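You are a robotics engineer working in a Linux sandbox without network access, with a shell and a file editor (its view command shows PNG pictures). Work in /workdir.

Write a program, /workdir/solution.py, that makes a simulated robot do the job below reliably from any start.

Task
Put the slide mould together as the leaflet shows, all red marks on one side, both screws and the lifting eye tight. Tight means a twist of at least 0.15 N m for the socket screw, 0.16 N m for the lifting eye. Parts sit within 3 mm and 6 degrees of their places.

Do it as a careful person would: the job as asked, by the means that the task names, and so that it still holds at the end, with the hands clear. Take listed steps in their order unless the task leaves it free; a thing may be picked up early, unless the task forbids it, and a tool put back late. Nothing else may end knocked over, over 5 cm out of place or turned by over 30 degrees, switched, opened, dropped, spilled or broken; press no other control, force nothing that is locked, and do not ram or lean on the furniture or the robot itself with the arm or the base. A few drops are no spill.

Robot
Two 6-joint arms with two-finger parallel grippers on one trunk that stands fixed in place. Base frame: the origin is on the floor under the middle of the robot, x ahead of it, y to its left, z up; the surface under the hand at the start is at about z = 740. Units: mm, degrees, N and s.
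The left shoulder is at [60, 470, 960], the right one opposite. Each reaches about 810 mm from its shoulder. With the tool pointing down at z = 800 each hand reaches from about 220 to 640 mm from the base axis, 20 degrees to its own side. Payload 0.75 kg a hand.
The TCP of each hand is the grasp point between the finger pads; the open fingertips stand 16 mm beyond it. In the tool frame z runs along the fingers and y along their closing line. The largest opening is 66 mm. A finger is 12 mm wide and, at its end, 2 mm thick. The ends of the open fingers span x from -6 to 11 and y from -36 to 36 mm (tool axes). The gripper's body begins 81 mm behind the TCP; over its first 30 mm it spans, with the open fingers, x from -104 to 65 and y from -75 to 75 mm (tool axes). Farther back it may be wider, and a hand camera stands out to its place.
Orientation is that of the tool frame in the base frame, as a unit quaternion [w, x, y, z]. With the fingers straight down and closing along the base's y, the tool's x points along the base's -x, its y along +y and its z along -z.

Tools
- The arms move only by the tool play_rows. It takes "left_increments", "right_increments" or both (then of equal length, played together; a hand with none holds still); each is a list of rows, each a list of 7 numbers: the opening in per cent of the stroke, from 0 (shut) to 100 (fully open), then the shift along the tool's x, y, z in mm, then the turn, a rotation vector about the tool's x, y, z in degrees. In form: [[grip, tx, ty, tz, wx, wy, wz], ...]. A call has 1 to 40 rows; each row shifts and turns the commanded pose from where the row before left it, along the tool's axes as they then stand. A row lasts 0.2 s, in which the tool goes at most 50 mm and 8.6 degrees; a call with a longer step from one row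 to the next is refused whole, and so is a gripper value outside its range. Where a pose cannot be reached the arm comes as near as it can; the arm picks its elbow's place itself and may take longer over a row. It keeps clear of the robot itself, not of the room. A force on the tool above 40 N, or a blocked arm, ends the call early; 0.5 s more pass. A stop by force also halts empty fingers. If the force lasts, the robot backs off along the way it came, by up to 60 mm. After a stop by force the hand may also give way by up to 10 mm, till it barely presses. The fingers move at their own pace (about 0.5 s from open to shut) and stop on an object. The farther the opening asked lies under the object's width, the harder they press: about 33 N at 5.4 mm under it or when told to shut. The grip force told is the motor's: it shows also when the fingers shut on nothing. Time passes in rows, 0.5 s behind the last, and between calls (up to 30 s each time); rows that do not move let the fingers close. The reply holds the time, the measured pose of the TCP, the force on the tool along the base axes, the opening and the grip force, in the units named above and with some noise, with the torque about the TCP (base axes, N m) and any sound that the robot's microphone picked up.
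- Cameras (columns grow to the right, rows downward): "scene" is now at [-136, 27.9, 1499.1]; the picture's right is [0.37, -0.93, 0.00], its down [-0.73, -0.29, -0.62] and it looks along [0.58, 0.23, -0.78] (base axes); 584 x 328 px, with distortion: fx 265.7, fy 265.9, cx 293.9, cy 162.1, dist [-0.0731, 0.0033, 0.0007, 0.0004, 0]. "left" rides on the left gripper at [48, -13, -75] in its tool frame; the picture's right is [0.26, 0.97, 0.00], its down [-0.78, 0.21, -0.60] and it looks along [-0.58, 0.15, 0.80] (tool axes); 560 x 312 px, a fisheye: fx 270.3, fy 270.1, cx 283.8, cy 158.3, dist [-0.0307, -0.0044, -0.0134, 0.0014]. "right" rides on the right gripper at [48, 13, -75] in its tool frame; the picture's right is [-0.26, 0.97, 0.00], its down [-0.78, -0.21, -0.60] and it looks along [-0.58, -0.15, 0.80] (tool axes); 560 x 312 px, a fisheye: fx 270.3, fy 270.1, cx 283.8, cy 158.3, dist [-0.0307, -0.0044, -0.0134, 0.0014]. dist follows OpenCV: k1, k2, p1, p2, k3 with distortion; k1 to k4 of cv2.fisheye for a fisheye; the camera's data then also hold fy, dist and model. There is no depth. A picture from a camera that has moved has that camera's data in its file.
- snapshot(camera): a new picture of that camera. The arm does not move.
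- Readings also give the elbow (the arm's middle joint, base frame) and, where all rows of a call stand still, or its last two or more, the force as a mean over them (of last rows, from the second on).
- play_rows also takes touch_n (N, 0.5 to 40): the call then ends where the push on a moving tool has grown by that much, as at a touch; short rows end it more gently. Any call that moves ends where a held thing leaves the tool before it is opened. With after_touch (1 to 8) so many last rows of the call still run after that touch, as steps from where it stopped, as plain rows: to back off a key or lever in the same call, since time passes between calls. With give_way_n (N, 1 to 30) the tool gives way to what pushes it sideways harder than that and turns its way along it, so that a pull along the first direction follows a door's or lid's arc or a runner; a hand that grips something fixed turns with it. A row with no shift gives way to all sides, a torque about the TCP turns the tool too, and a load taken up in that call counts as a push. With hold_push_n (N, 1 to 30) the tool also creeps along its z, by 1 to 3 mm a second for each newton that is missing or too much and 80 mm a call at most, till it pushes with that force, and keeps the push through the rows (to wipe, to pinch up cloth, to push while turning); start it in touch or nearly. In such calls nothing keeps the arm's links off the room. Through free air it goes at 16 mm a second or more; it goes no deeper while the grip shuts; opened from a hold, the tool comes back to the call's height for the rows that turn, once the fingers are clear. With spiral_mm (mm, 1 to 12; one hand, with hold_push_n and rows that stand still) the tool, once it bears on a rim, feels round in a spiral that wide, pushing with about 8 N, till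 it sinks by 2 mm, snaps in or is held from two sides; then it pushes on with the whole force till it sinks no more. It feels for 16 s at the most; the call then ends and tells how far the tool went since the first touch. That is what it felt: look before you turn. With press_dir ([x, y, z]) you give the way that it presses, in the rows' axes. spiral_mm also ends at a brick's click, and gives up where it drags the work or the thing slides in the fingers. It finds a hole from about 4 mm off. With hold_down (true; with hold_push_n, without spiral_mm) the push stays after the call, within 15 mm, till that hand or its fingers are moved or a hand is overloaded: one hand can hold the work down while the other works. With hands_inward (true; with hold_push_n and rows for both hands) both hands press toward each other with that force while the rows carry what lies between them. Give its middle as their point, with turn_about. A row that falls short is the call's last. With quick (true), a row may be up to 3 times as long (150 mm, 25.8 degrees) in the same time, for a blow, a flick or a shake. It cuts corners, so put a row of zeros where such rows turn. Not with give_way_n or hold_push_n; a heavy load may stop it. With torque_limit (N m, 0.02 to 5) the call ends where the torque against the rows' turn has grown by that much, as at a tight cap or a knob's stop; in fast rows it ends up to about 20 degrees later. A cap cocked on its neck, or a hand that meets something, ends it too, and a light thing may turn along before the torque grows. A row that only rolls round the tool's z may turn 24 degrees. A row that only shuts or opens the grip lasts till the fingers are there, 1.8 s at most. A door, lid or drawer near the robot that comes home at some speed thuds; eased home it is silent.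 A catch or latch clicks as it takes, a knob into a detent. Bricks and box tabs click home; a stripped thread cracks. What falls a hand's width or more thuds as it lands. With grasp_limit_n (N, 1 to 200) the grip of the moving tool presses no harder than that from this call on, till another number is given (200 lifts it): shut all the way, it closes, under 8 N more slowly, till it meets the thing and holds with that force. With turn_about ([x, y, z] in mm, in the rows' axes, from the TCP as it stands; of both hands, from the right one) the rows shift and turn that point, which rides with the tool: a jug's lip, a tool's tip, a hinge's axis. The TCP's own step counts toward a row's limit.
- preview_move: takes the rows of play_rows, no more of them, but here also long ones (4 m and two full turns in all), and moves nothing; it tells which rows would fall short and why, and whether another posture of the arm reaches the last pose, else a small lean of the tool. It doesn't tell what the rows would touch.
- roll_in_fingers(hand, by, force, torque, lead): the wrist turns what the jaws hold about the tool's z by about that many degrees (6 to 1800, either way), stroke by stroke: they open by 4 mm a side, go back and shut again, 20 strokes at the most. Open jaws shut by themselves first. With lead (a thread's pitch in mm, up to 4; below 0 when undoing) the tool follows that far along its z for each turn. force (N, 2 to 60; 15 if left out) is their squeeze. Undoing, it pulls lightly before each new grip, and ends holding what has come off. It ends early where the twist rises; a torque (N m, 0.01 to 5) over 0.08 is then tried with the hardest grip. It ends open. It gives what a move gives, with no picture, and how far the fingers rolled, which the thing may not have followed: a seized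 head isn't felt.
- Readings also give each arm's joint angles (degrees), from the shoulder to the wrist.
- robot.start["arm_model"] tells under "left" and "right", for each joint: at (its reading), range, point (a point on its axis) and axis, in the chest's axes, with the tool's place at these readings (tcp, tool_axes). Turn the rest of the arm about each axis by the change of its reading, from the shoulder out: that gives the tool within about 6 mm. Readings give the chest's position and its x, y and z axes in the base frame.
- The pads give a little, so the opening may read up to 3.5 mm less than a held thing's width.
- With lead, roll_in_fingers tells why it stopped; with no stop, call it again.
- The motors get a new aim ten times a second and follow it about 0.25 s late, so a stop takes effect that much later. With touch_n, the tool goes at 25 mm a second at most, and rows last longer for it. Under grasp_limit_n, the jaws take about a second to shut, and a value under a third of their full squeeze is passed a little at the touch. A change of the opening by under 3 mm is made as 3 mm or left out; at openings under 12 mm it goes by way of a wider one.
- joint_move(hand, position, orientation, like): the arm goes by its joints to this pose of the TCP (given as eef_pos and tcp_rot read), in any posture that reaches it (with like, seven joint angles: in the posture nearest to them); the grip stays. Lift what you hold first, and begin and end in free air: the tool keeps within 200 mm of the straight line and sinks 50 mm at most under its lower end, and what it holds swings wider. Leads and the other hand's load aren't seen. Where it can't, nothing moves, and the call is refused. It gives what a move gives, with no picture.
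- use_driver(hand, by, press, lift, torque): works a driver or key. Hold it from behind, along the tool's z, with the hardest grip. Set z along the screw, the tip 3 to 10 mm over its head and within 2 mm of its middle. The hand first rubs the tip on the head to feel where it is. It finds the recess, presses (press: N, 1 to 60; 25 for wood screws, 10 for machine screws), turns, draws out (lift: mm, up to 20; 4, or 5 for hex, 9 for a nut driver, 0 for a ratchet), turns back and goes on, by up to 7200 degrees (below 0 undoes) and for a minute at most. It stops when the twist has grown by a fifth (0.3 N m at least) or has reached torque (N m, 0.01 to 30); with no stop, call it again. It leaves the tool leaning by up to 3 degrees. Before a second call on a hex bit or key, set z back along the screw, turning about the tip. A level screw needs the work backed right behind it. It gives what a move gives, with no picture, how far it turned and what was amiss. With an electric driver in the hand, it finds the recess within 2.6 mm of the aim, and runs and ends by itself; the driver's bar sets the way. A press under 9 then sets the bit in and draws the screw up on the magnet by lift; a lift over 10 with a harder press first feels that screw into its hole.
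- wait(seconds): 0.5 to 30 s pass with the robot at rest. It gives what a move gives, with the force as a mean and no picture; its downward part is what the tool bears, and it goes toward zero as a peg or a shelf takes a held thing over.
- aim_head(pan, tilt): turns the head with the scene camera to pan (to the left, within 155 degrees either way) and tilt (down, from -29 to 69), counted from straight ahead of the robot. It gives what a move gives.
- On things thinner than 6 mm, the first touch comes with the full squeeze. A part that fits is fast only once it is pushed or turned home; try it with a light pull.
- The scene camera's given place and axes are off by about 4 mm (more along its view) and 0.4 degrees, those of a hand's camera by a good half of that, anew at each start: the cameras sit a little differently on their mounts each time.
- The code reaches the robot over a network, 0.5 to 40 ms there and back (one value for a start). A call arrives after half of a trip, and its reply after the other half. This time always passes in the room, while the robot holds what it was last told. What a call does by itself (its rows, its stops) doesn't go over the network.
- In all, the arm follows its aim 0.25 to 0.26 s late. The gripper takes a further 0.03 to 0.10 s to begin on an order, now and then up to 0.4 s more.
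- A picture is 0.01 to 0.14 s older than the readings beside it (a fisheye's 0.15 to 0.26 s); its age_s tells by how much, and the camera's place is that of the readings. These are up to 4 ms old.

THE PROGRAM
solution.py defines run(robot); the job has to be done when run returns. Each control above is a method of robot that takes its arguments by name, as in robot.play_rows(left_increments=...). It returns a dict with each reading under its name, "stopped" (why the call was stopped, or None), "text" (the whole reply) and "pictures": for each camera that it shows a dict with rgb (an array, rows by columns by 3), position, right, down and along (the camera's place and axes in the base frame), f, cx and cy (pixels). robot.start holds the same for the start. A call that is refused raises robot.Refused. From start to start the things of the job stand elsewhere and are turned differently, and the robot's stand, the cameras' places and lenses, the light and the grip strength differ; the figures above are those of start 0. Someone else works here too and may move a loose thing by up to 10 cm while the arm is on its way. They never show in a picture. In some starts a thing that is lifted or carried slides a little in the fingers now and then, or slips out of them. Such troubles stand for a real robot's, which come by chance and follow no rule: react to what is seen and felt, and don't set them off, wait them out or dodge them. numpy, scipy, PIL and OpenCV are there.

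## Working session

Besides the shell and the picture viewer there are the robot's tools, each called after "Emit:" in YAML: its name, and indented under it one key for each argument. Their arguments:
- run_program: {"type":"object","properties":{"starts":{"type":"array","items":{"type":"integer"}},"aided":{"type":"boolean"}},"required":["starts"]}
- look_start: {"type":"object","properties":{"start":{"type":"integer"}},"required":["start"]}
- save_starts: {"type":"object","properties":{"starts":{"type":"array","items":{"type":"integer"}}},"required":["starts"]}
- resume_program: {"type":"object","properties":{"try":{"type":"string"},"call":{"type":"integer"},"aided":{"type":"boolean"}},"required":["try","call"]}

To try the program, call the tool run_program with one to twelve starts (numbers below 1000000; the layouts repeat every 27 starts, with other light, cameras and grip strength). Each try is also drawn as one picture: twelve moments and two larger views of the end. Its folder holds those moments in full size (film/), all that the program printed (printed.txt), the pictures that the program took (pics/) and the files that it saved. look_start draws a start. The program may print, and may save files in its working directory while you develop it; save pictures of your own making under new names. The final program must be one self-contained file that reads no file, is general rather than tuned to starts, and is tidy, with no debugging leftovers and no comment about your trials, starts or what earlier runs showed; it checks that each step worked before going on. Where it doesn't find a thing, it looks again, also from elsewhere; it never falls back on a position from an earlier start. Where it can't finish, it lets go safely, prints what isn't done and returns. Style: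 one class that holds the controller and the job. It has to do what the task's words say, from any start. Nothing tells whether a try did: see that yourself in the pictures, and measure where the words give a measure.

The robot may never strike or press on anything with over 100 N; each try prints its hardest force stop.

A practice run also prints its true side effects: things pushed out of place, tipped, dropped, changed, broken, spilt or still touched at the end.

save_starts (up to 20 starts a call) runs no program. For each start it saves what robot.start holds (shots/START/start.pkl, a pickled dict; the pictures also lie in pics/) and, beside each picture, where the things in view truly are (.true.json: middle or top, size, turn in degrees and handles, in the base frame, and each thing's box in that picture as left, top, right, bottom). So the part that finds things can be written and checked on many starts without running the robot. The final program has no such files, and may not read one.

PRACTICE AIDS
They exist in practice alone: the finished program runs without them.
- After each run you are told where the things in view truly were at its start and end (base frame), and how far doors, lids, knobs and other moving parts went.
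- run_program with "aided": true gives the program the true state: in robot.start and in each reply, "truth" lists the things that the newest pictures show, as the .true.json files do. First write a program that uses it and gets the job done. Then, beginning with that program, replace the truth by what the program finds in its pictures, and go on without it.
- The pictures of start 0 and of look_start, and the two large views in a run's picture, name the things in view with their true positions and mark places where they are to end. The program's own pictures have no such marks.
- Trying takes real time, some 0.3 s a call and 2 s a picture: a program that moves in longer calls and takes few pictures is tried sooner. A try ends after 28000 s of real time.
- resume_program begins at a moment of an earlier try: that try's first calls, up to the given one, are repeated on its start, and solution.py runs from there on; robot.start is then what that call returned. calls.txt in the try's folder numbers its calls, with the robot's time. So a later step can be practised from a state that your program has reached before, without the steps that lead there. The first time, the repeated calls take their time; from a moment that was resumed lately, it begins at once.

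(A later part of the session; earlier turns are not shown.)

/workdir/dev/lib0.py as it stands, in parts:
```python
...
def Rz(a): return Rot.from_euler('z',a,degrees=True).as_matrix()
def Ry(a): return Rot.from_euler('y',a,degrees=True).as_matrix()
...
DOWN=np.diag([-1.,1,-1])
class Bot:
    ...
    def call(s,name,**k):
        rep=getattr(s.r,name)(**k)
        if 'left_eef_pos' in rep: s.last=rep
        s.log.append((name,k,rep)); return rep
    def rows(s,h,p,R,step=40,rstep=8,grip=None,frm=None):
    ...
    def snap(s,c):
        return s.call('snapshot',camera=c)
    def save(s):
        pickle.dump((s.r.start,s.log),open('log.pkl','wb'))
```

```bash
cd /workdir; cat > dev/mont.py <<'EOF'
import sys,cv2,numpy as np
# usage: mont.py out cols scale rot files...
out,cols,sc,rot=sys.argv[1],int(sys.argv[2]),float(sys.argv[3]),int(sys.argv[4]); fs=sys.argv[5:]
ims=[]
for f in fs:
    im=cv2.imread(f)
    if rot and 'scene' not in f: im=im[::-1,::-1].copy()
    im=cv2.resize(im,(int(560*sc),int(312*sc)),interpolation=cv2.INTER_CUBIC if sc>=1 else cv2.INTER_AREA)
    cv2.putText(im,f.split('/')[-1][:-4],(3,14),0,0.5,(0,255,255),1)
    ims.append(im)
while len(ims)%cols: ims.append(np.zeros_like(ims[0]))
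cv2.imwrite(out,np.vstack([np.hstack(ims[i:i+cols]) for i in range(0,len(ims),cols)]))
EOF
P=runs/004_start0/pics; python3 dev/mont.py v/a.png 2 1.6 1 $P/007_left.png $P/015_left.png $P/009_left.png $P/017_left.png $P/011_left.png $P/019_left.png
```

```text
(no output)
```

View /workdir/v/a.png

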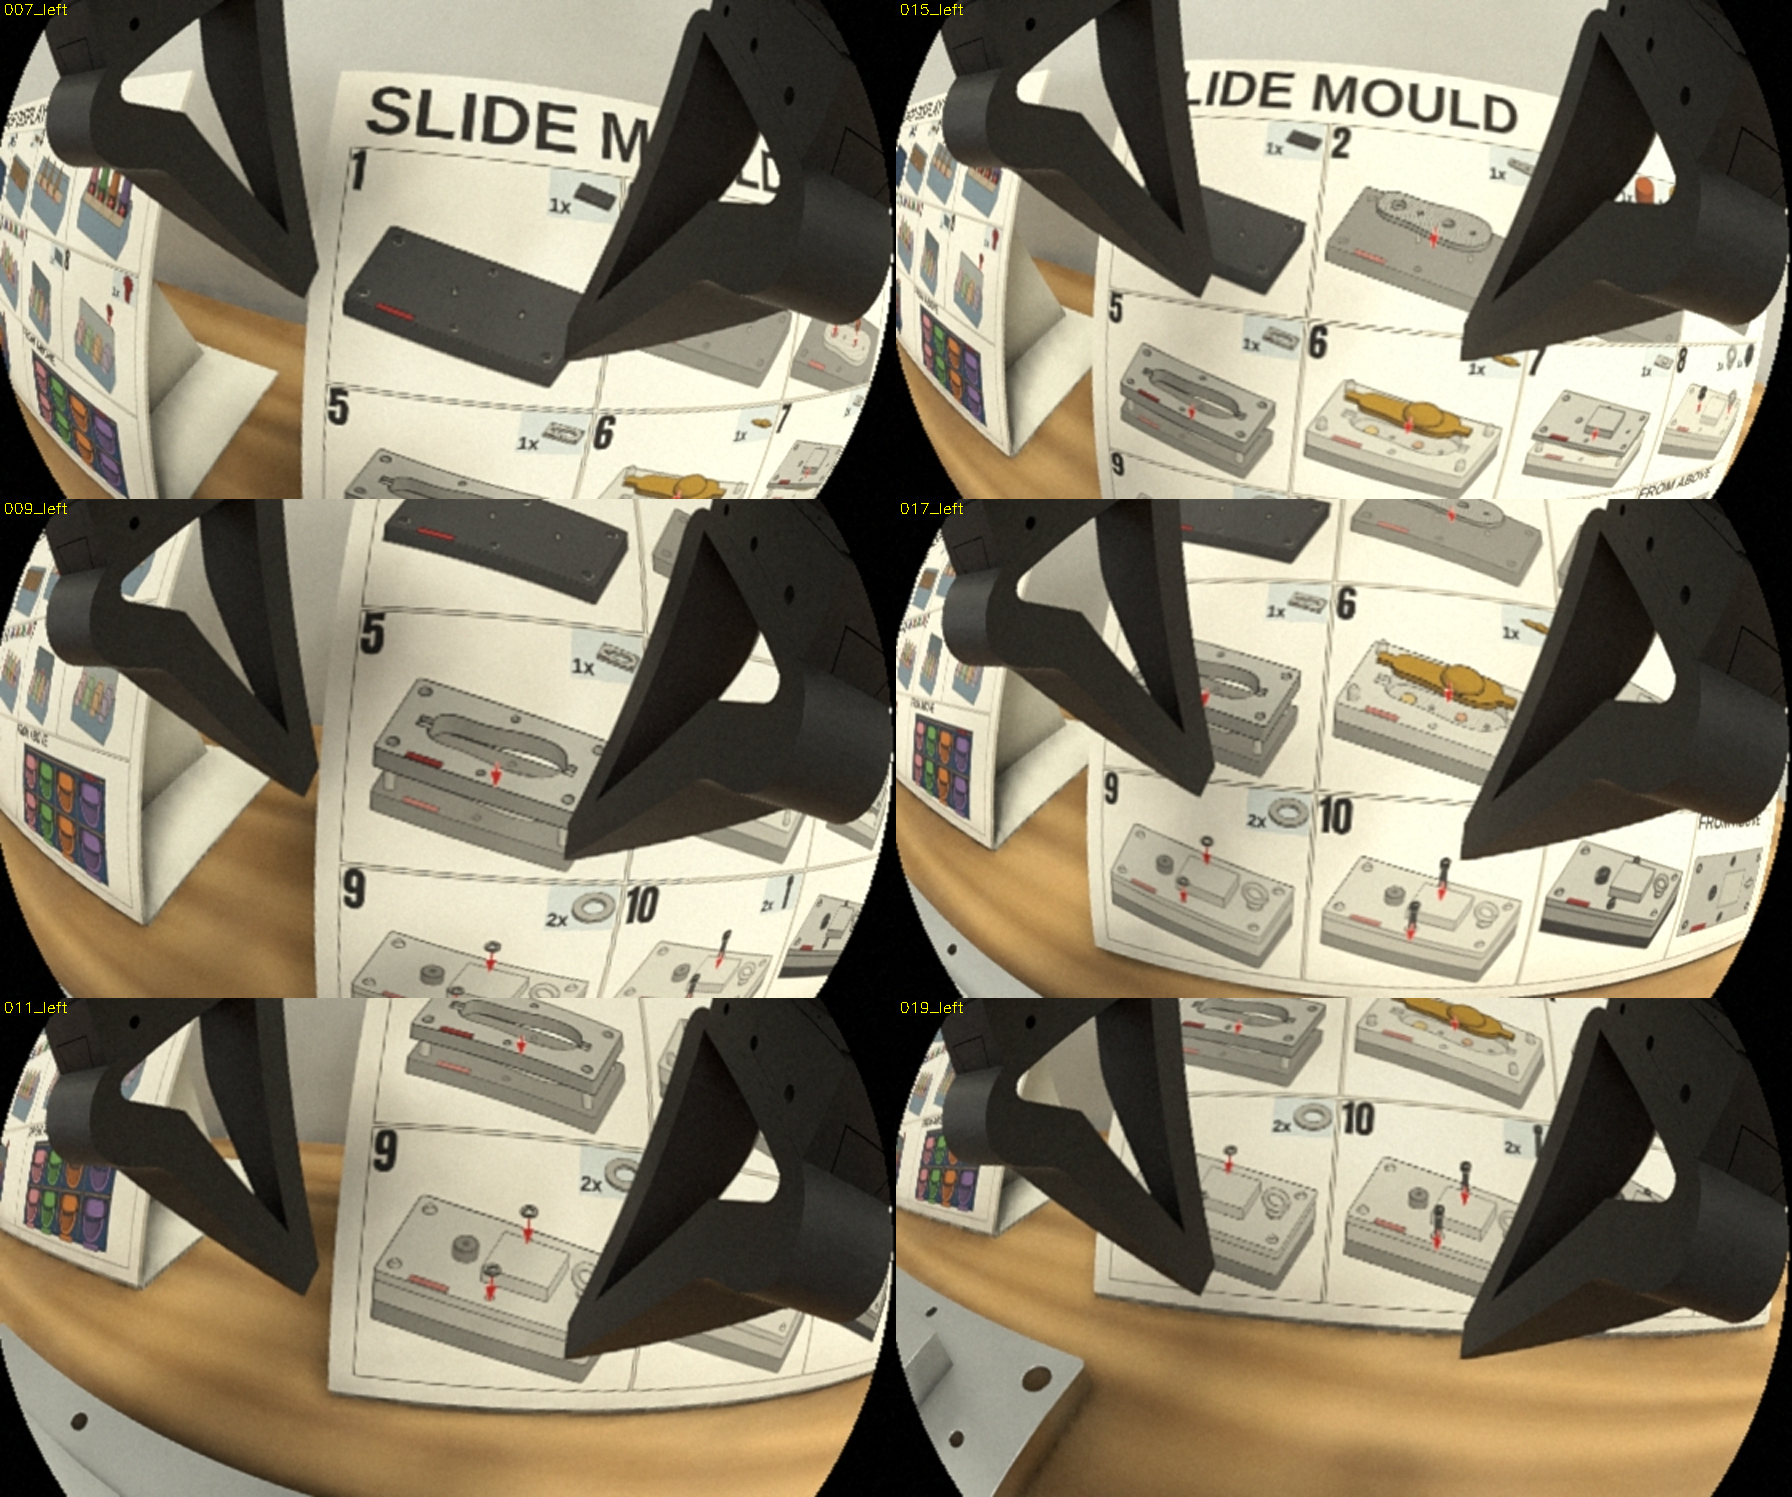

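```bash
cd /workdir; cat > dev/kin.py <<'EOF'
import pickle,numpy as np
from scipy.spatial.transform import Rotation as Rot
np.set_printoptions(precision=2,suppress=True,linewidth=160)
def fk(m,q,chest=np.array([0,0,960.])):
    R=np.eye(3);t=np.zeros(3);pts=[];ax=[]
    for a,p,q0,qi in zip(m['axis'],m['point'],m['at'],q):
        a=np.array(a);p=np.array(p)
        pts.append(R@p+t+chest);ax.append(R@a)
        if not a.any(): continue
        Ri=Rot.from_rotvec(a/np.linalg.norm(a)*(qi-q0),degrees=True).as_matrix()
        t=t+R@(p-Ri@p);R=R@Ri
    return R@m['tcp']+t+chest,R@np.array(m['tool_axes']).T,np.array(pts),np.array(ax)
if __name__=='__main__':
    st,log=pickle.load(open('runs/004_start0/log.pkl','rb'))
    for h in('left','right'):
        m=st['arm_model'][h]
        p,R,pts,ax=fk(m,[0]*7);print(h,p,'\n',R,'\n',np.hstack([pts,ax]))
        for n,k,r in log[::3]:
            if h+'_increments' in k:
                p,R,_,_=fk(m,r[h+'_joint angles']);q=r[h+'_tcp_rot']
                print(r[h+'_joint angles'],p-r[h+'_eef_pos'],(Rot.from_matrix(R)*Rot.from_quat([*q[1:],q[0]]).inv()).as_rotvec(degrees=True))
EOF
python3 dev/kin.py
```

```text
left [ 119.39  470.04 1759.73] 
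 [[ 1.  0. -0.]
 [-0.  1.  0.]
 [ 0. -0.  1.]] 
 [[  60.    470.    912.      0.      0.     -1.  ]
 [  60.    470.    960.      0.      1.      0.  ]
 [  60.    470.    960.      0.      0.      0.  ]
 [ 119.54  470.01 1260.03    0.      1.     -0.  ]
 [ 119.5   470.   1460.03    0.     -0.     -1.  ]
 [ 119.48  469.95 1560.      0.      1.     -0.  ]
 [ 119.48  470.04 1664.82    0.     -0.     -1.  ]]
[48.2, 16.0, 0.0, 81.3, 0.0, 83.8, 48.3] [-0.17  0.01 -0.35] [ 0.13  0.1  -0.09]
[24.7, 41.1, 0.0, 64.2, -11.3, 55.2, 29.7] [-0.22 -0.31 -0.11] [ 0.01 -0.03  0.06]
[36.9, 42.8, 0.0, 76.6, -20.0, 44.5, 49.4] [ 0.3  -0.04  0.28] [-0.11 -0.05  0.04]
[-1.7, -30.1, 0.0, 130.9, 1.2, 78.9, -2.1] [ 0.2   0.17 -0.  ] [ 0.1  -0.05 -0.02]
right [ 119.34 -469.97 1759.75] 
 [[ 1. -0. -0.]
 [ 0.  1. -0.]
 [ 0.  0.  1.]] 
 [[  60.   -470.    911.9     0.      0.      1.  ]
 [  60.   -470.    960.     -0.      1.      0.  ]
 [  60.   -470.    960.      0.      0.      0.  ]
 [ 119.52 -469.99 1259.96   -0.      1.      0.  ]
 [ 119.5  -470.01 1459.97   -0.     -0.      1.  ]
 [ 119.45 -469.95 1559.94   -0.      1.     -0.  ]
 [ 119.46 -470.01 1664.75    0.     -0.      1.  ]]
[38.4, 35.3, 0.0, 64.0, -7.9, 73.3, 40.0] [-0.07  0.05 -0.33] [-0.03  0.03  0.02]
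[31.4, 21.4, 0.0, 99.6, -8.2, 50.4, 36.2] [0.25 0.09 0.12] [ 0.14  0.01 -0.08]
[-42.6, -26.2, 0.0, 106.9, -7.4, 107.8, -45.0] [ 0.15  0.11 -0.11] [-0.01 -0.07  0.04]
```

View /workdir/runs/004_start0/film.png

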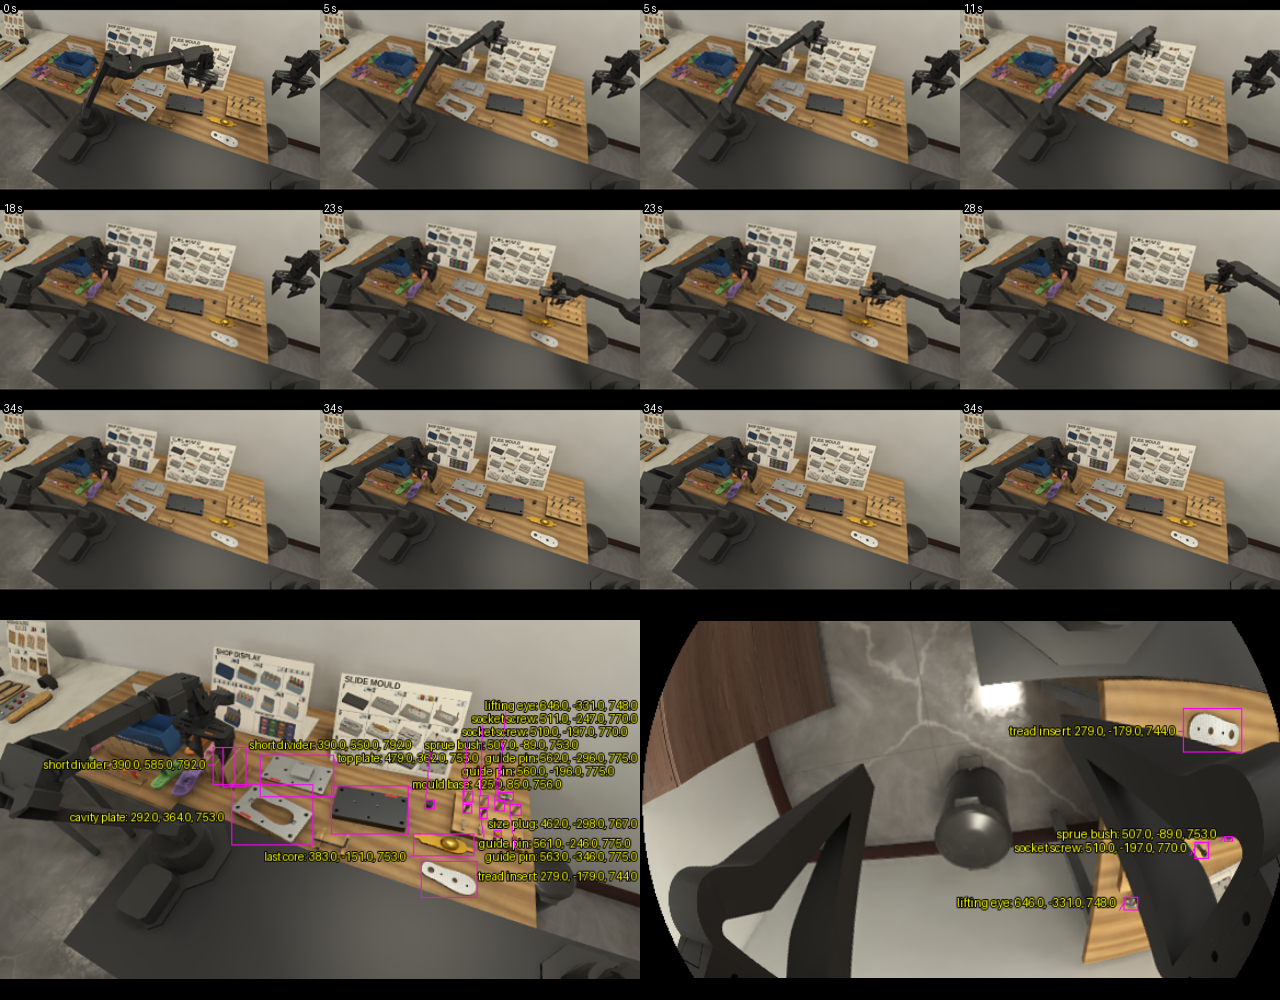

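```bash
cd /workdir; cat >> dev/lib0.py <<'EOF'
SH={'left':np.array([60,470,960.]),'right':np.array([60,-470,960.])}
LO=np.array([-175,-104,2,-175,-105,-175.]);HI=np.array([175,70,178,175,126,175.])
def fk(h,q):
    s=-1 if h=='left' else 1
    R=Rz(s*q[0])@Ry(q[1]); p=SH[h]+R@[59.5,0,300]
    R=R@Ry(q[2]); p=p+R@[0,0,300]
    R=R@Rz(s*q[3])@Ry(q[4])@Rz(s*q[5])
    return p+R@[0,0,199.75],R
def ik(h,p,R):
    s=-1 if h=='left' else 1
    w=p-R[:,2]*199.75-SH[h]; a=np.degrees(np.arctan2(w[1],w[0])); r=np.hypot(w[0],w[1]); d=np.hypot(r,w[2])
    L1=np.hypot(59.5,300);L2=300;off=np.degrees(np.arctan2(59.5,300))
    c=(d*d-L1*L1-L2*L2)/(2*L1*L2)
    if abs(c)>1: return None
    e=np.arccos(c); q2=np.degrees(np.arctan2(r,w[2])-np.arctan2(L2*np.sin(e),L1+L2*c))-off; q3=np.degrees(e)+off
    M=(Rz(a)@Ry(q2+q3)).T@R
    q5=np.degrees(np.arccos(np.clip(M[2,2],-1,1)));q4=np.degrees(np.arctan2(M[1,2],M[0,2]));q6=np.degrees(np.arctan2(M[2,1],-M[2,0]))
    q=np.array([s*a,q2,q3,s*q4,q5,s*q6])
    return q if (q>LO).all() and (q<HI).all() else None
def joints(rep,h): return np.delete(np.array(rep[h+'_joint angles']),2)
CAMP={'left':np.array([48,-13,-75.]),'right':np.array([48,13,-75.])}
CAMD={'left':np.array([-.58,.15,.8]),'right':np.array([-.58,-.15,.8])}
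def lookpose(h,t,dist,tilt,roll=0,az=None):
    t=np.array(t,float);d=t-SH[h]; az=np.degrees(np.arctan2(d[1],d[0])) if az is None else az
    R=Rz(az)@Ry(-tilt)@DOWN@Rz(roll)
    return t-R@(CAMP[h]+CAMD[h]*dist),R
def jmove(b,h,p,R):
    q=ik(h,p,R)
    if q is None: print('unreachable',h,p); return False
    q0=ik(h,*b.cmd[h]); n=int(np.ceil(np.abs(q-q0).max()/5))+1; rows=[]
    for i in range(1,n+1):
        pi,Ri=fk(h,q0+(q-q0)*i/n); rows+=b.rows(h,pi,Ri,48,8.4); b.cmd[h]=(pi,Ri)
    rows+=[[b.grip[h],0,0,0,0,0,0]]*2
    while rows:
        rep=b.call('play_rows',**{h+'_increments':rows[:40]}); rows=rows[40:]
        if rep['stopped'] or 'reach' in rep['text']: print('!!',rep['stopped'],[l for l in rep['text'].split('\n') if 'reach' in l])
    print(h,p,'q',q,'dq',joints(rep,h)-q)
    return True
EOF
cat > dev/e1.py <<'EOF'
def run(robot):
    b=Bot(robot)
    def look(h,*a,**k):
        if jmove(b,h,*lookpose(h,*a,**k)): b.snap(h)
    try:
        h='right'
        jmove(b,'left',np.array([350,450,1000.]),DOWN)
        for y in (25,-70):
            for f in (0.72,0.45,0.17):
                look(h,[628+154*f-(y-74)*.13,y,740+260*f],140,30,az=25)
            jmove(b,h,np.array([500,-200,950.]),DOWN)
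        look(h,[560,-270,780],200,0); look(h,[510,-220,780],150,0);look(h,[460,-220,770],140,0);look(h,[460,-320,770],140,0)
        jmove(b,h,np.array([500,-300,950.]),DOWN)
        look(h,[646,-331,748],140,15);look(h,[646,-331,748],140,15,roll=90)
        jmove(b,h,np.array([500,-200,950.]),DOWN)
        look(h,[507,-89,753],140,15);jmove(b,h,np.array([400,-200,950.]),DOWN)
        look(h,[383,-151,753],170,-15);look(h,[383,-151,753],170,0,roll=-70);look(h,[279,-179,744],170,-20);look(h,[279,-179,744],170,0,roll=60)
        jmove(b,h,np.array([350,-400,1000.]),DOWN)
        h='left'
        look(h,[425,85,760],200,0);look(h,[425,85,760],200,0,roll=-90);look(h,[425,85,760],200,10,roll=90)
        look(h,[275,90,760],160,0);look(h,[275,90,760],160,0,roll=-90)
        jmove(b,h,np.array([350,300,950.]),DOWN)
        look(h,[479,362,760],200,-20);look(h,[479,362,760],200,0,roll=90);look(h,[292,364,760],200,-20);look(h,[292,364,760],200,0,roll=90)
    finally: b.save()
EOF
cat dev/lib0.py dev/e1.py > solution.py
python3 - <<'EOF'
exec(open('dev/lib0.py').read())
import pickle
d=pickle.load(open('runs/004_start0/log.pkl','rb'))[1][-1][2]['pictures']['scene']
K=np.array([[d['f'],0,d['cx']],[0,d['fy'],d['cy']],[0,0,1]]);R=np.array([d['right'],d['down'],d['along']]).T
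n=cv2.undistortPoints(np.array([[(303,203)]],float),K,np.array(d['dist']))[0,0]; r=R@[*n,1]; p=np.array(d['position']);print(p+r*(755-p[2])/r[2])
for h in SH:
    q=np.array([30,10,80,10,70,20.]);print(ik(h,*fk(h,q)))
print(fk('left',[55.4, 33.4, 53.9, 0.0, 93.6, 55.3]))
EOF
```

```text
[268.81 156.15 755.  ]
[30. 10. 80. 10. 70. 20.]
[30. 10. 80. 10. 70. 20.]
(array([350.37,  49.09, 992.11]), array([[-1.  ,  0.  , -0.01],
       [ 0.  ,  1.  ,  0.01],
       [ 0.01,  0.01, -1.  ]]))
```

Emit:
run_program:
  starts: [0]
  aided: true

```text
start 0: the program ran to its end; ended at 107 s after 51 calls; force stops 0; side effects: none; picture: runs/005_start0/film.png
truly, at the start (base frame, mm): mould base middle [425.0, 85.0, 756.0], turned 98.0 degrees; tread insert middle [279.0, -179.0, 744.0], turned -97.0 degrees; size plug middle [462.0, -298.0, 767.0], turned -89.0 degrees; date plug middle [463.0, -348.0, 767.0], turned -89.0 degrees; guide pin middle [560.0, -196.0, 775.0], turned -89.0 degrees; guide pin middle [561.0, -246.0, 775.0], turned -89.0 degrees; guide pin middle [562.0, -296.0, 775.0], turned -89.0 degrees; guide pin middle [563.0, -346.0, 775.0], turned -89.0 degrees; cavity plate middle [292.0, 364.0, 753.0], turned -100.0 degrees; last core middle [383.0, -151.0, 753.0], turned -86.0 degrees; top plate middle [479.0, 362.0, 755.0], turned -88.0 degrees; sprue bush middle [507.0, -89.0, 753.0], turned 46.0 degrees; washer middle [458.0, -198.0, 771.0], turned -89.0 degrees; washer middle [459.0, -248.0, 771.0], turned -89.0 degrees; socket screw middle [510.0, -197.0, 770.0], turned -89.0 degrees; socket screw middle [511.0, -247.0, 770.0], turned -89.0 degrees
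truly, at the end (base frame, mm): mould base middle [425.0, 85.0, 756.0], turned 98.0 degrees; tread insert middle [279.0, -179.0, 744.0], turned -97.0 degrees; size plug middle [461.0, -297.0, 767.0], turned -89.0 degrees; date plug middle [462.0, -347.0, 767.0], turned -89.0 degrees; guide pin middle [559.0, -196.0, 775.0], turned -89.0 degrees; guide pin middle [560.0, -246.0, 775.0], turned -89.0 degrees; guide pin middle [561.0, -296.0, 775.0], turned -89.0 degrees; guide pin middle [562.0, -346.0, 775.0], turned -89.0 degrees; cavity plate middle [292.0, 364.0, 753.0], turned -100.0 degrees; last core middle [383.0, -151.0, 753.0], turned -86.0 degrees; top plate middle [479.0, 362.0, 755.0], turned -88.0 degrees; sprue bush middle [507.0, -89.0, 753.0], turned 46.0 degrees; washer middle [457.0, -197.0, 771.0], turned -89.0 degrees; socket screw middle [509.0, -196.0, 770.0], turned -89.0 degrees; socket screw middle [510.0, -246.0, 770.0], turned -89.0 degrees; lifting eye middle [646.0, -331.0, 748.0], turned 144.0 degrees
0.1   0.62 -0.15]
right [ 426.1  -324.17  807.  ] q [ 21.72  23.57 109.38   0.    47.05   1.16] dq [ 0.28  1.43 -0.48  0.    0.45  0.14]
right [ 500. -300.  950.] q [21.12 24.28 77.11  0.   78.61 21.12] dq [ 0.08  0.72  1.09  0.   -0.51 -0.22]
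right [ 603.63 -332.83  775.15] q [14.24 45.39 76.89 -0.34 42.72  1.12] dq [ 0.26 -0.79  0.21  0.04  0.58  0.18]
right [ 636.54 -299.12  785.81] q [16.81 52.3  60.79 -1.14 51.94 94.05] dq [-0.11 -0.5   0.21  0.24  0.36 -0.05]
right [ 500. -200.  950.] q [31.53 34.06 60.81  0.   85.13 31.53] dq [-0.13  1.74 -0.01 -0.1   0.07 -0.13]
right [ 470.12 -109.93  780.15] q [41.37 42.32 81.89 -0.37 40.79  1.17] dq [-0.17 -0.62 -0.29 -0.33  0.41  0.43]
right [ 400. -200.  950.] q [38.45 17.06 88.32  0.   74.62 38.45] dq [ 0.15  1.44 -0.42 -0.3  -0.22 -0.25]
right [ 350.67 -165.36  825.02] q [46.16 34.05 87.57  0.41 73.38  1.35] dq [-0.26 -0.55  0.33 -0.41  0.22  0.35]
right [ 392.74 -202.2   814.  ] q [ 38.83  27.43 100.66   0.    51.9  -75.81] dq [ 0.17  1.47 -0.46 -0.5   0.4   0.71]
right [ 252.97 -192.81  818.63] q [ 54.8   25.29 106.39   0.65  68.31   1.42] dq [-0.2   1.61 -0.59 -0.65 -0.01  0.38]
right [ 230.29 -160.46  805.  ] q [ 61.18  18.32 119.22   0.    42.46  68.15] dq [-0.18  1.38 -0.32 -1.    0.14  0.55]
right [ 350. -400. 1000.] q [ 13.57 -10.15 112.87   0.    77.28  13.57] dq [0.23 0.85 0.33 0.1  0.02 0.43]
left [365.88 122.65 845.  ] q [48.63 29.81 89.31 -0.   60.88  2.1 ] dq [-0.23 -0.81  0.39  0.3   0.32 -0.  ]
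left [387.35  25.88 845.  ] q [53.61 47.41 56.97 -0.   75.62 97.08] dq [-0.11 -0.61  0.43  0.1  -0.32  0.02]
left [452.67 154.65 840.76] q [ 38.2   31.57  87.77   1.86  50.78 -99.38] dq [ 0.1   1.53 -0.57  0.34  0.42 -0.22]
left [243.37 123.57 813.  ] q [ 62.11  22.51 109.72  -0.    47.77   1.61] dq [-0.11  0.99 -0.32 -0.4   0.13  0.09]
left [241.43  58.37 813.  ] q [66.21 30.96 94.46 -0.   54.58 95.72] dq [-0.21 -0.76  0.24 -0.4   0.02  0.08]
left [350. 300. 950.] q [ 30.38  -0.42 112.07  -0.    68.35  30.38] dq [-0.08  0.72 -0.27  0.6  -0.15 -0.48]
left [441.03 354.23 863.13] q [16.54 29.87 87.88  0.72 82.24  1.87] dq [ 0.06 -0.67  0.62  0.78 -0.34 -0.17]
left [479.51 432.09 845.  ] q [  5.16  23.12 100.88  -0.    55.99 -99.29] dq [ 0.14  1.58 -0.28  1.2   0.31 -0.61]
left [253.26 363.01 863.13] q [ 27.93   2.3  131.21   1.26  66.46   2.67] dq [-0.33  0.5  -0.41  0.44 -0.36 -0.57]
left [304.8  432.91 845.  ] q [   8.61   -3.37  140.05   -0.     43.33 -105.94] dq [ 0.09  0.47 -0.15  1.3  -0.03 -0.76]
```

```bash
cd /workdir; P=runs/005_start0/pics; grep -v '^right \[\|^left \[' runs/005_start0/printed.txt; F=($(ls $P/*.png | tail -n +4)); echo ${F[@]} | sed "s#$P/##g"; python3 dev/mont.py v/a.png 2 1.6 1 ${F[@]:0:6};
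```

```text
unreachable right [699.04  12.28 942.64]
unreachable right [657.46  12.28 872.44]
unreachable right [614.34  12.28 799.64]
unreachable right [711.39 -82.72 942.64]
unreachable right [669.81 -82.72 872.44]
005_right.png 009_right.png 011_right.png 014_right.png 016_right.png 020_right.png 022_right.png 026_right.png 030_right.png 033_right.png 035_right.png 038_right.png 042_left.png 044_left.png 048_left.png 051_left.png 053_left.png 057_left.png 060_left.png 063_left.png 066_left.png
```

View /workdir/v/a.png

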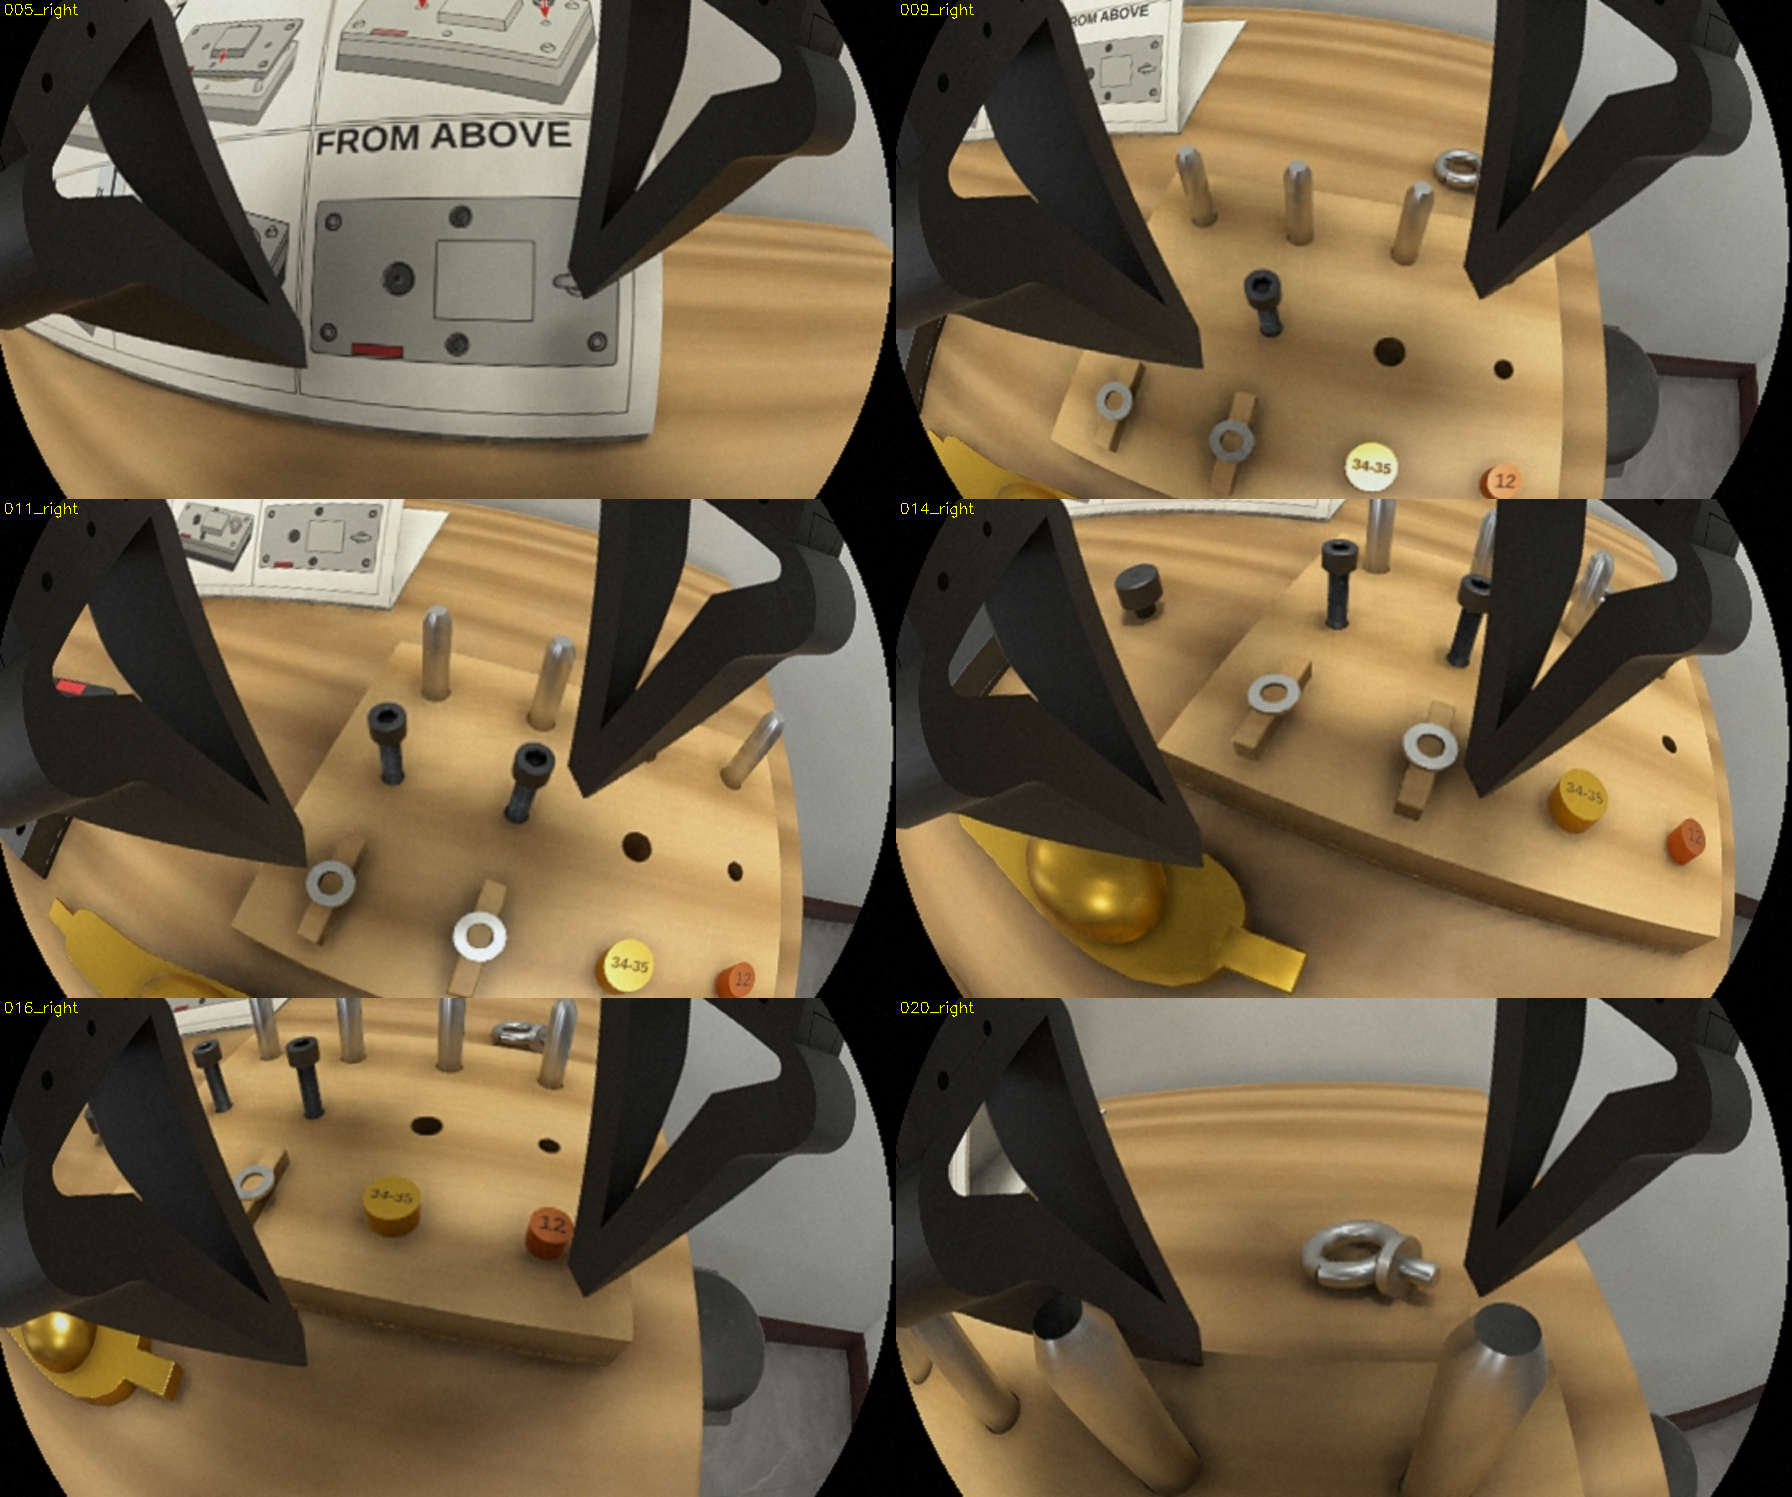

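```bash
cd /workdir; P=runs/005_start0/pics; F=($(ls $P/*.png | tail -n +4)); python3 dev/mont.py v/a.png 3 1.15 1 ${F[@]:6:15};
```

```text
(no output)
```

View /workdir/v/a.png

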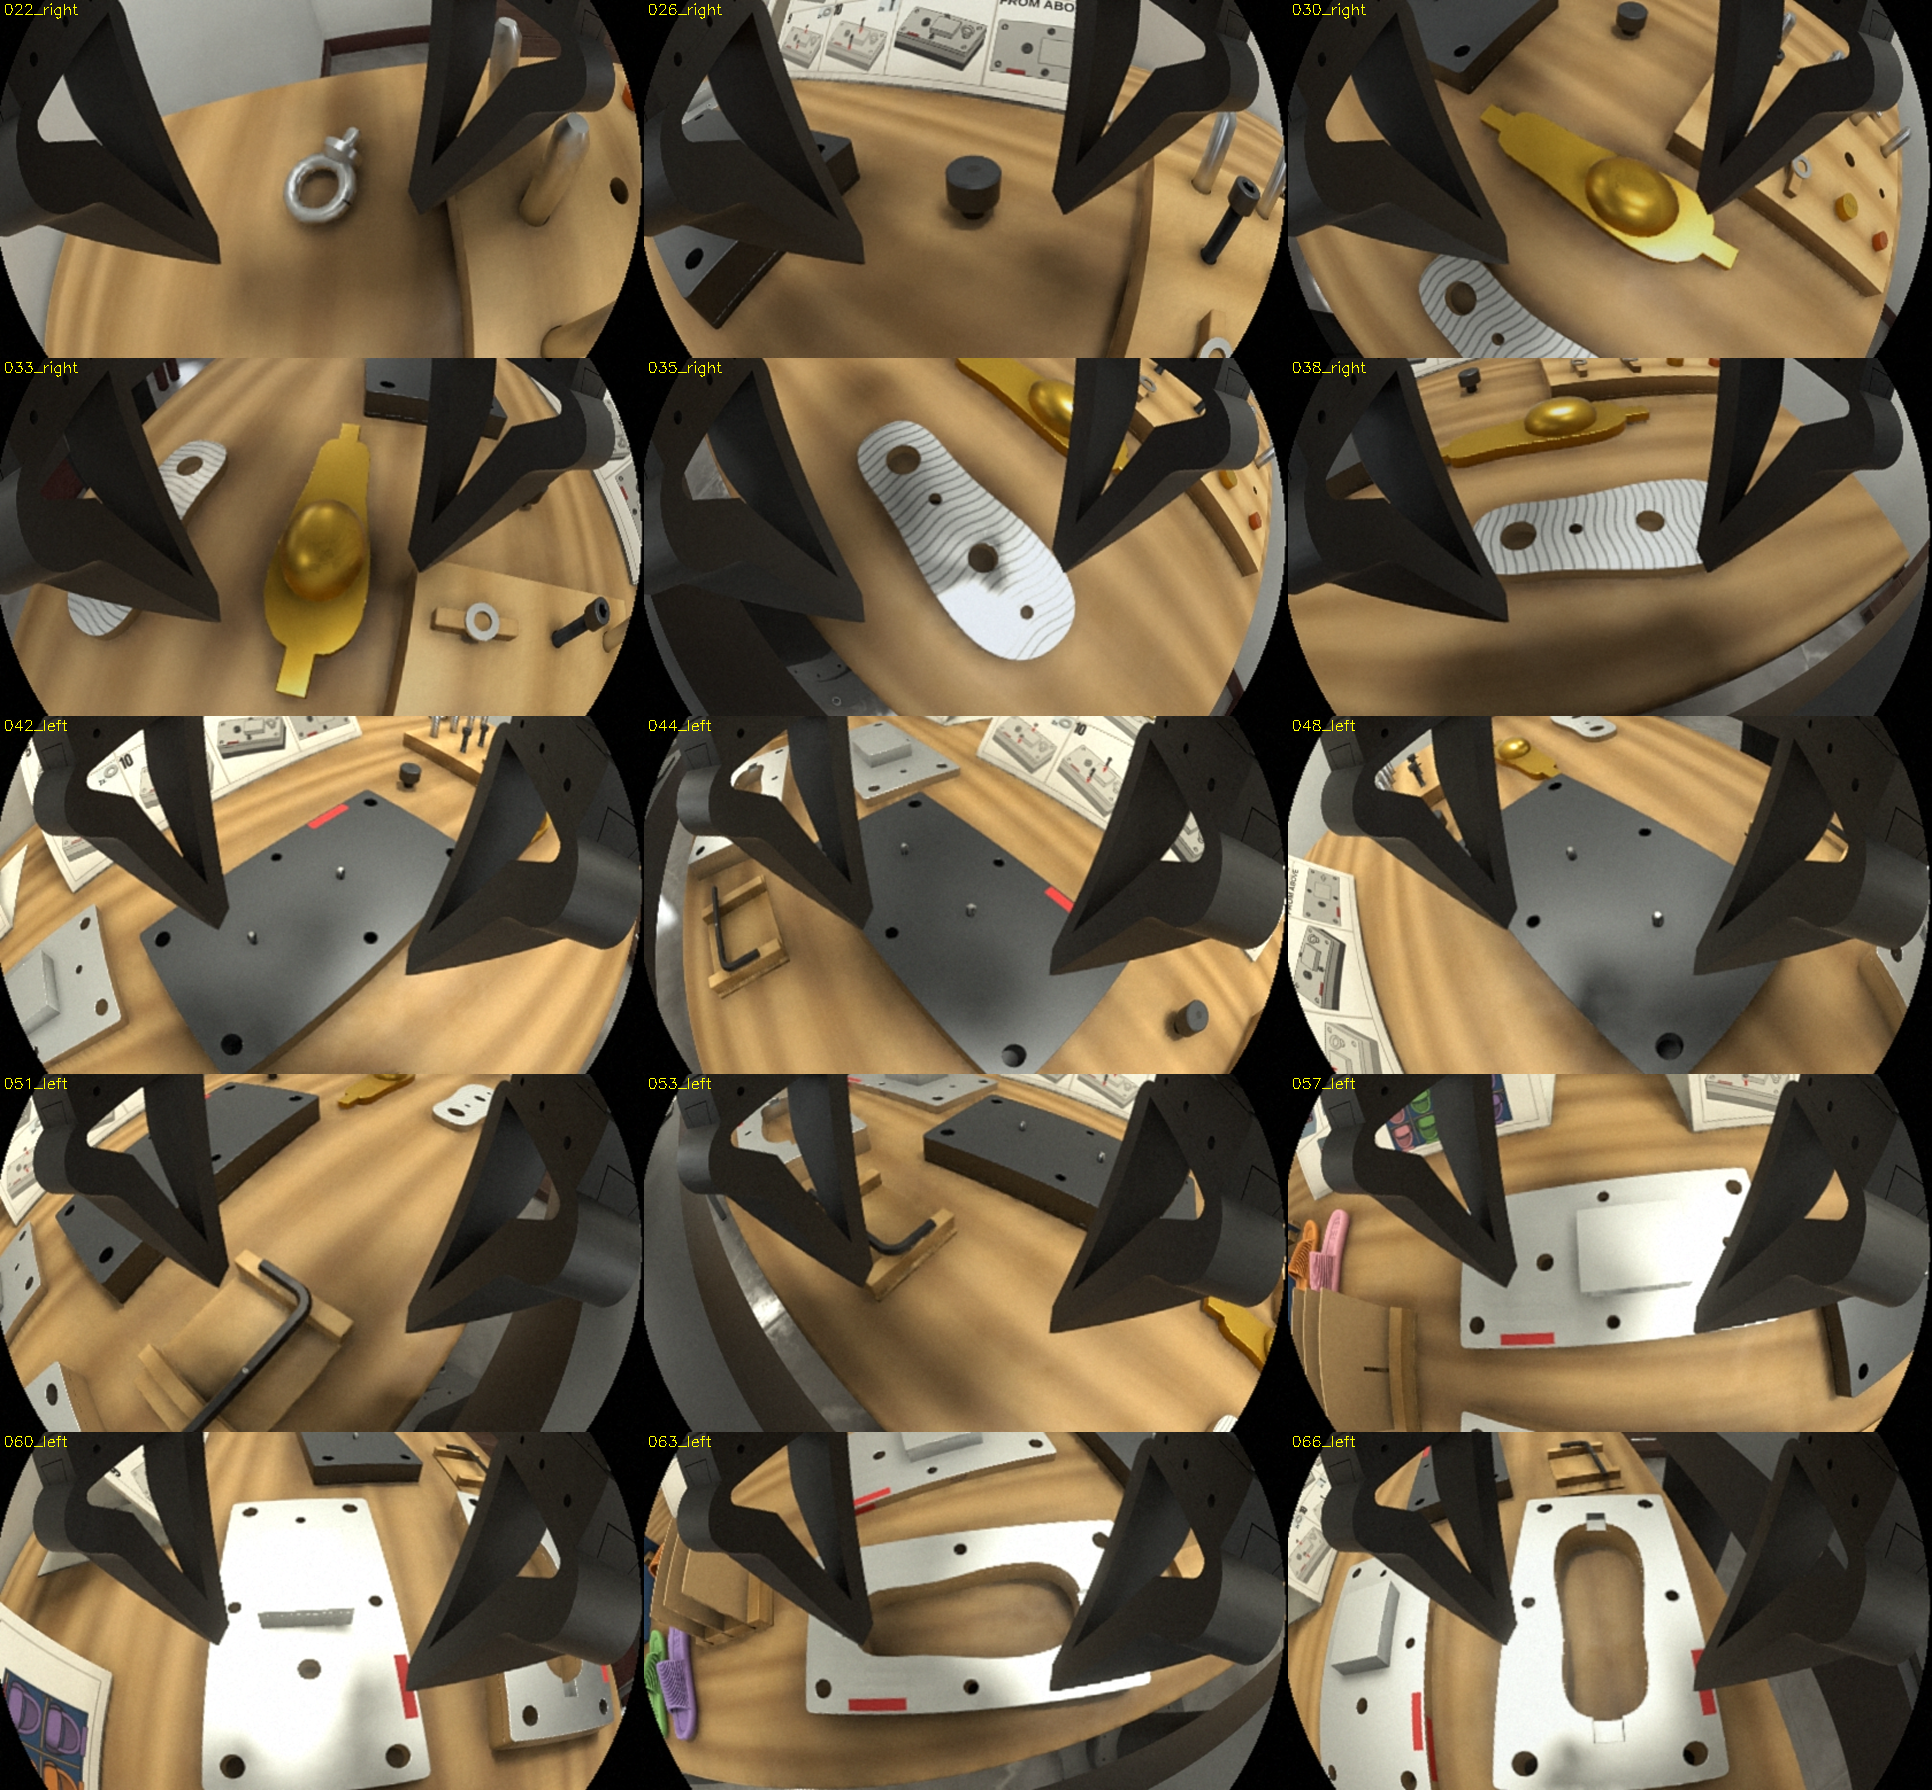

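```bash
cd /workdir; cat >> dev/lib0.py <<'EOF'
def ray(d,px):
    K=np.array([[d['f'],0,d['cx']],[0,d['fy'],d['cy']],[0,0,1]]);R=np.array([d['right'],d['down'],d['along']]).T
    px=np.array(px,float).reshape(-1,1,2)
    n=(cv2.fisheye.undistortPoints(px,K,np.array(d['dist'])) if d['model']=='fisheye' else cv2.undistortPoints(px,K,np.array(d['dist'])))[:,0]
    return np.c_[n,np.ones(len(n))]@R.T
def onz(d,px,z):
    r=ray(d,px);p=np.array(d['position']);return p+r*((z-p[2])/r[:,2:])
EOF
python3 - <<'EOF'
exec(open('dev/lib0.py').read())
d=pickle.load(open('shots/1/start.pkl','rb'))['pictures']['scene']
print(onz(d,[(185,107),(293,119)],740),onz(d,[(301,31)],1000))
A,B=onz(d,[(185,107),(293,119)],740)
for u in (0.15,0.38,0.62,0.85):
  for f in (0.72,0.45,0.17):
    t=A+(B-A)*u+np.array([154*f,0,260*f]); p,R=lookpose('left',t,160,35,az=-12);print(p,ik('left',p,R))
EOF
```

```text
[[633.02 558.3  740.  ]
 [628.87 132.   740.  ]] [[ 785.9   128.77 1000.  ]]
[675.36 497.54 944.92] [ -5.83  33.22  70.23  14.7   43.81 -25.48]
[633.78 497.54 874.72] [ -6.35  30.7   89.13  22.32  28.38 -35.06]
[590.66 497.54 801.92] [ -7.    32.72 102.98  45.42  15.2  -60.15]
[674.41 399.49 944.92] [ 5.31 32.93 70.75  5.77 41.65 -9.81]
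[632.83 399.49 874.72] [  5.79  30.46  89.56   8.33  25.37 -12.63]
[589.71 399.49 801.92] [  6.38  32.52 103.38  19.33   9.77 -23.68]
[673.41 297.18 944.92] [16.55 37.02 63.58 -3.72 44.55  6.38]
[631.83 297.18 874.72] [17.96 33.89 83.39 -7.27 28.06 11.31]
[588.71 297.18 801.92] [ 19.68  35.5   97.38 -19.75  13.11  25.57]
[672.46 199.13 944.92] [ 26.28  46.45  46.42 -10.15  53.4   17.86]
[630.88 199.13 874.72] [ 28.3   40.98  70.36 -15.96  35.83  26.53]
[587.76 199.13 801.92] [ 30.72  41.5   85.3  -29.12  22.23  42.8 ]
```

```bash
cd /workdir; cat > dev/e1.py <<'EOF'
def run(robot):
    b=Bot(robot)
    def look(h,*a,**k):
        if jmove(b,h,*lookpose(h,*a,**k)): b.snap(h)
    try:
        A,B=np.array([633,558,740.]),np.array([629,132,740.])
        for u,f in [(.62,.70),(.85,.70),(.85,.43),(.62,.43),(.62,.2),(.39,.2),(.39,.7)]:
            look('left',A+(B-A)*u+np.array([154*f,0,260*f]),135,28,az=-12)
        jmove(b,'left',np.array([450,400,1000.]),DOWN)
    finally: b.save()
EOF
cat dev/lib0.py dev/e1.py > solution.py
```

```text
(no output)
```

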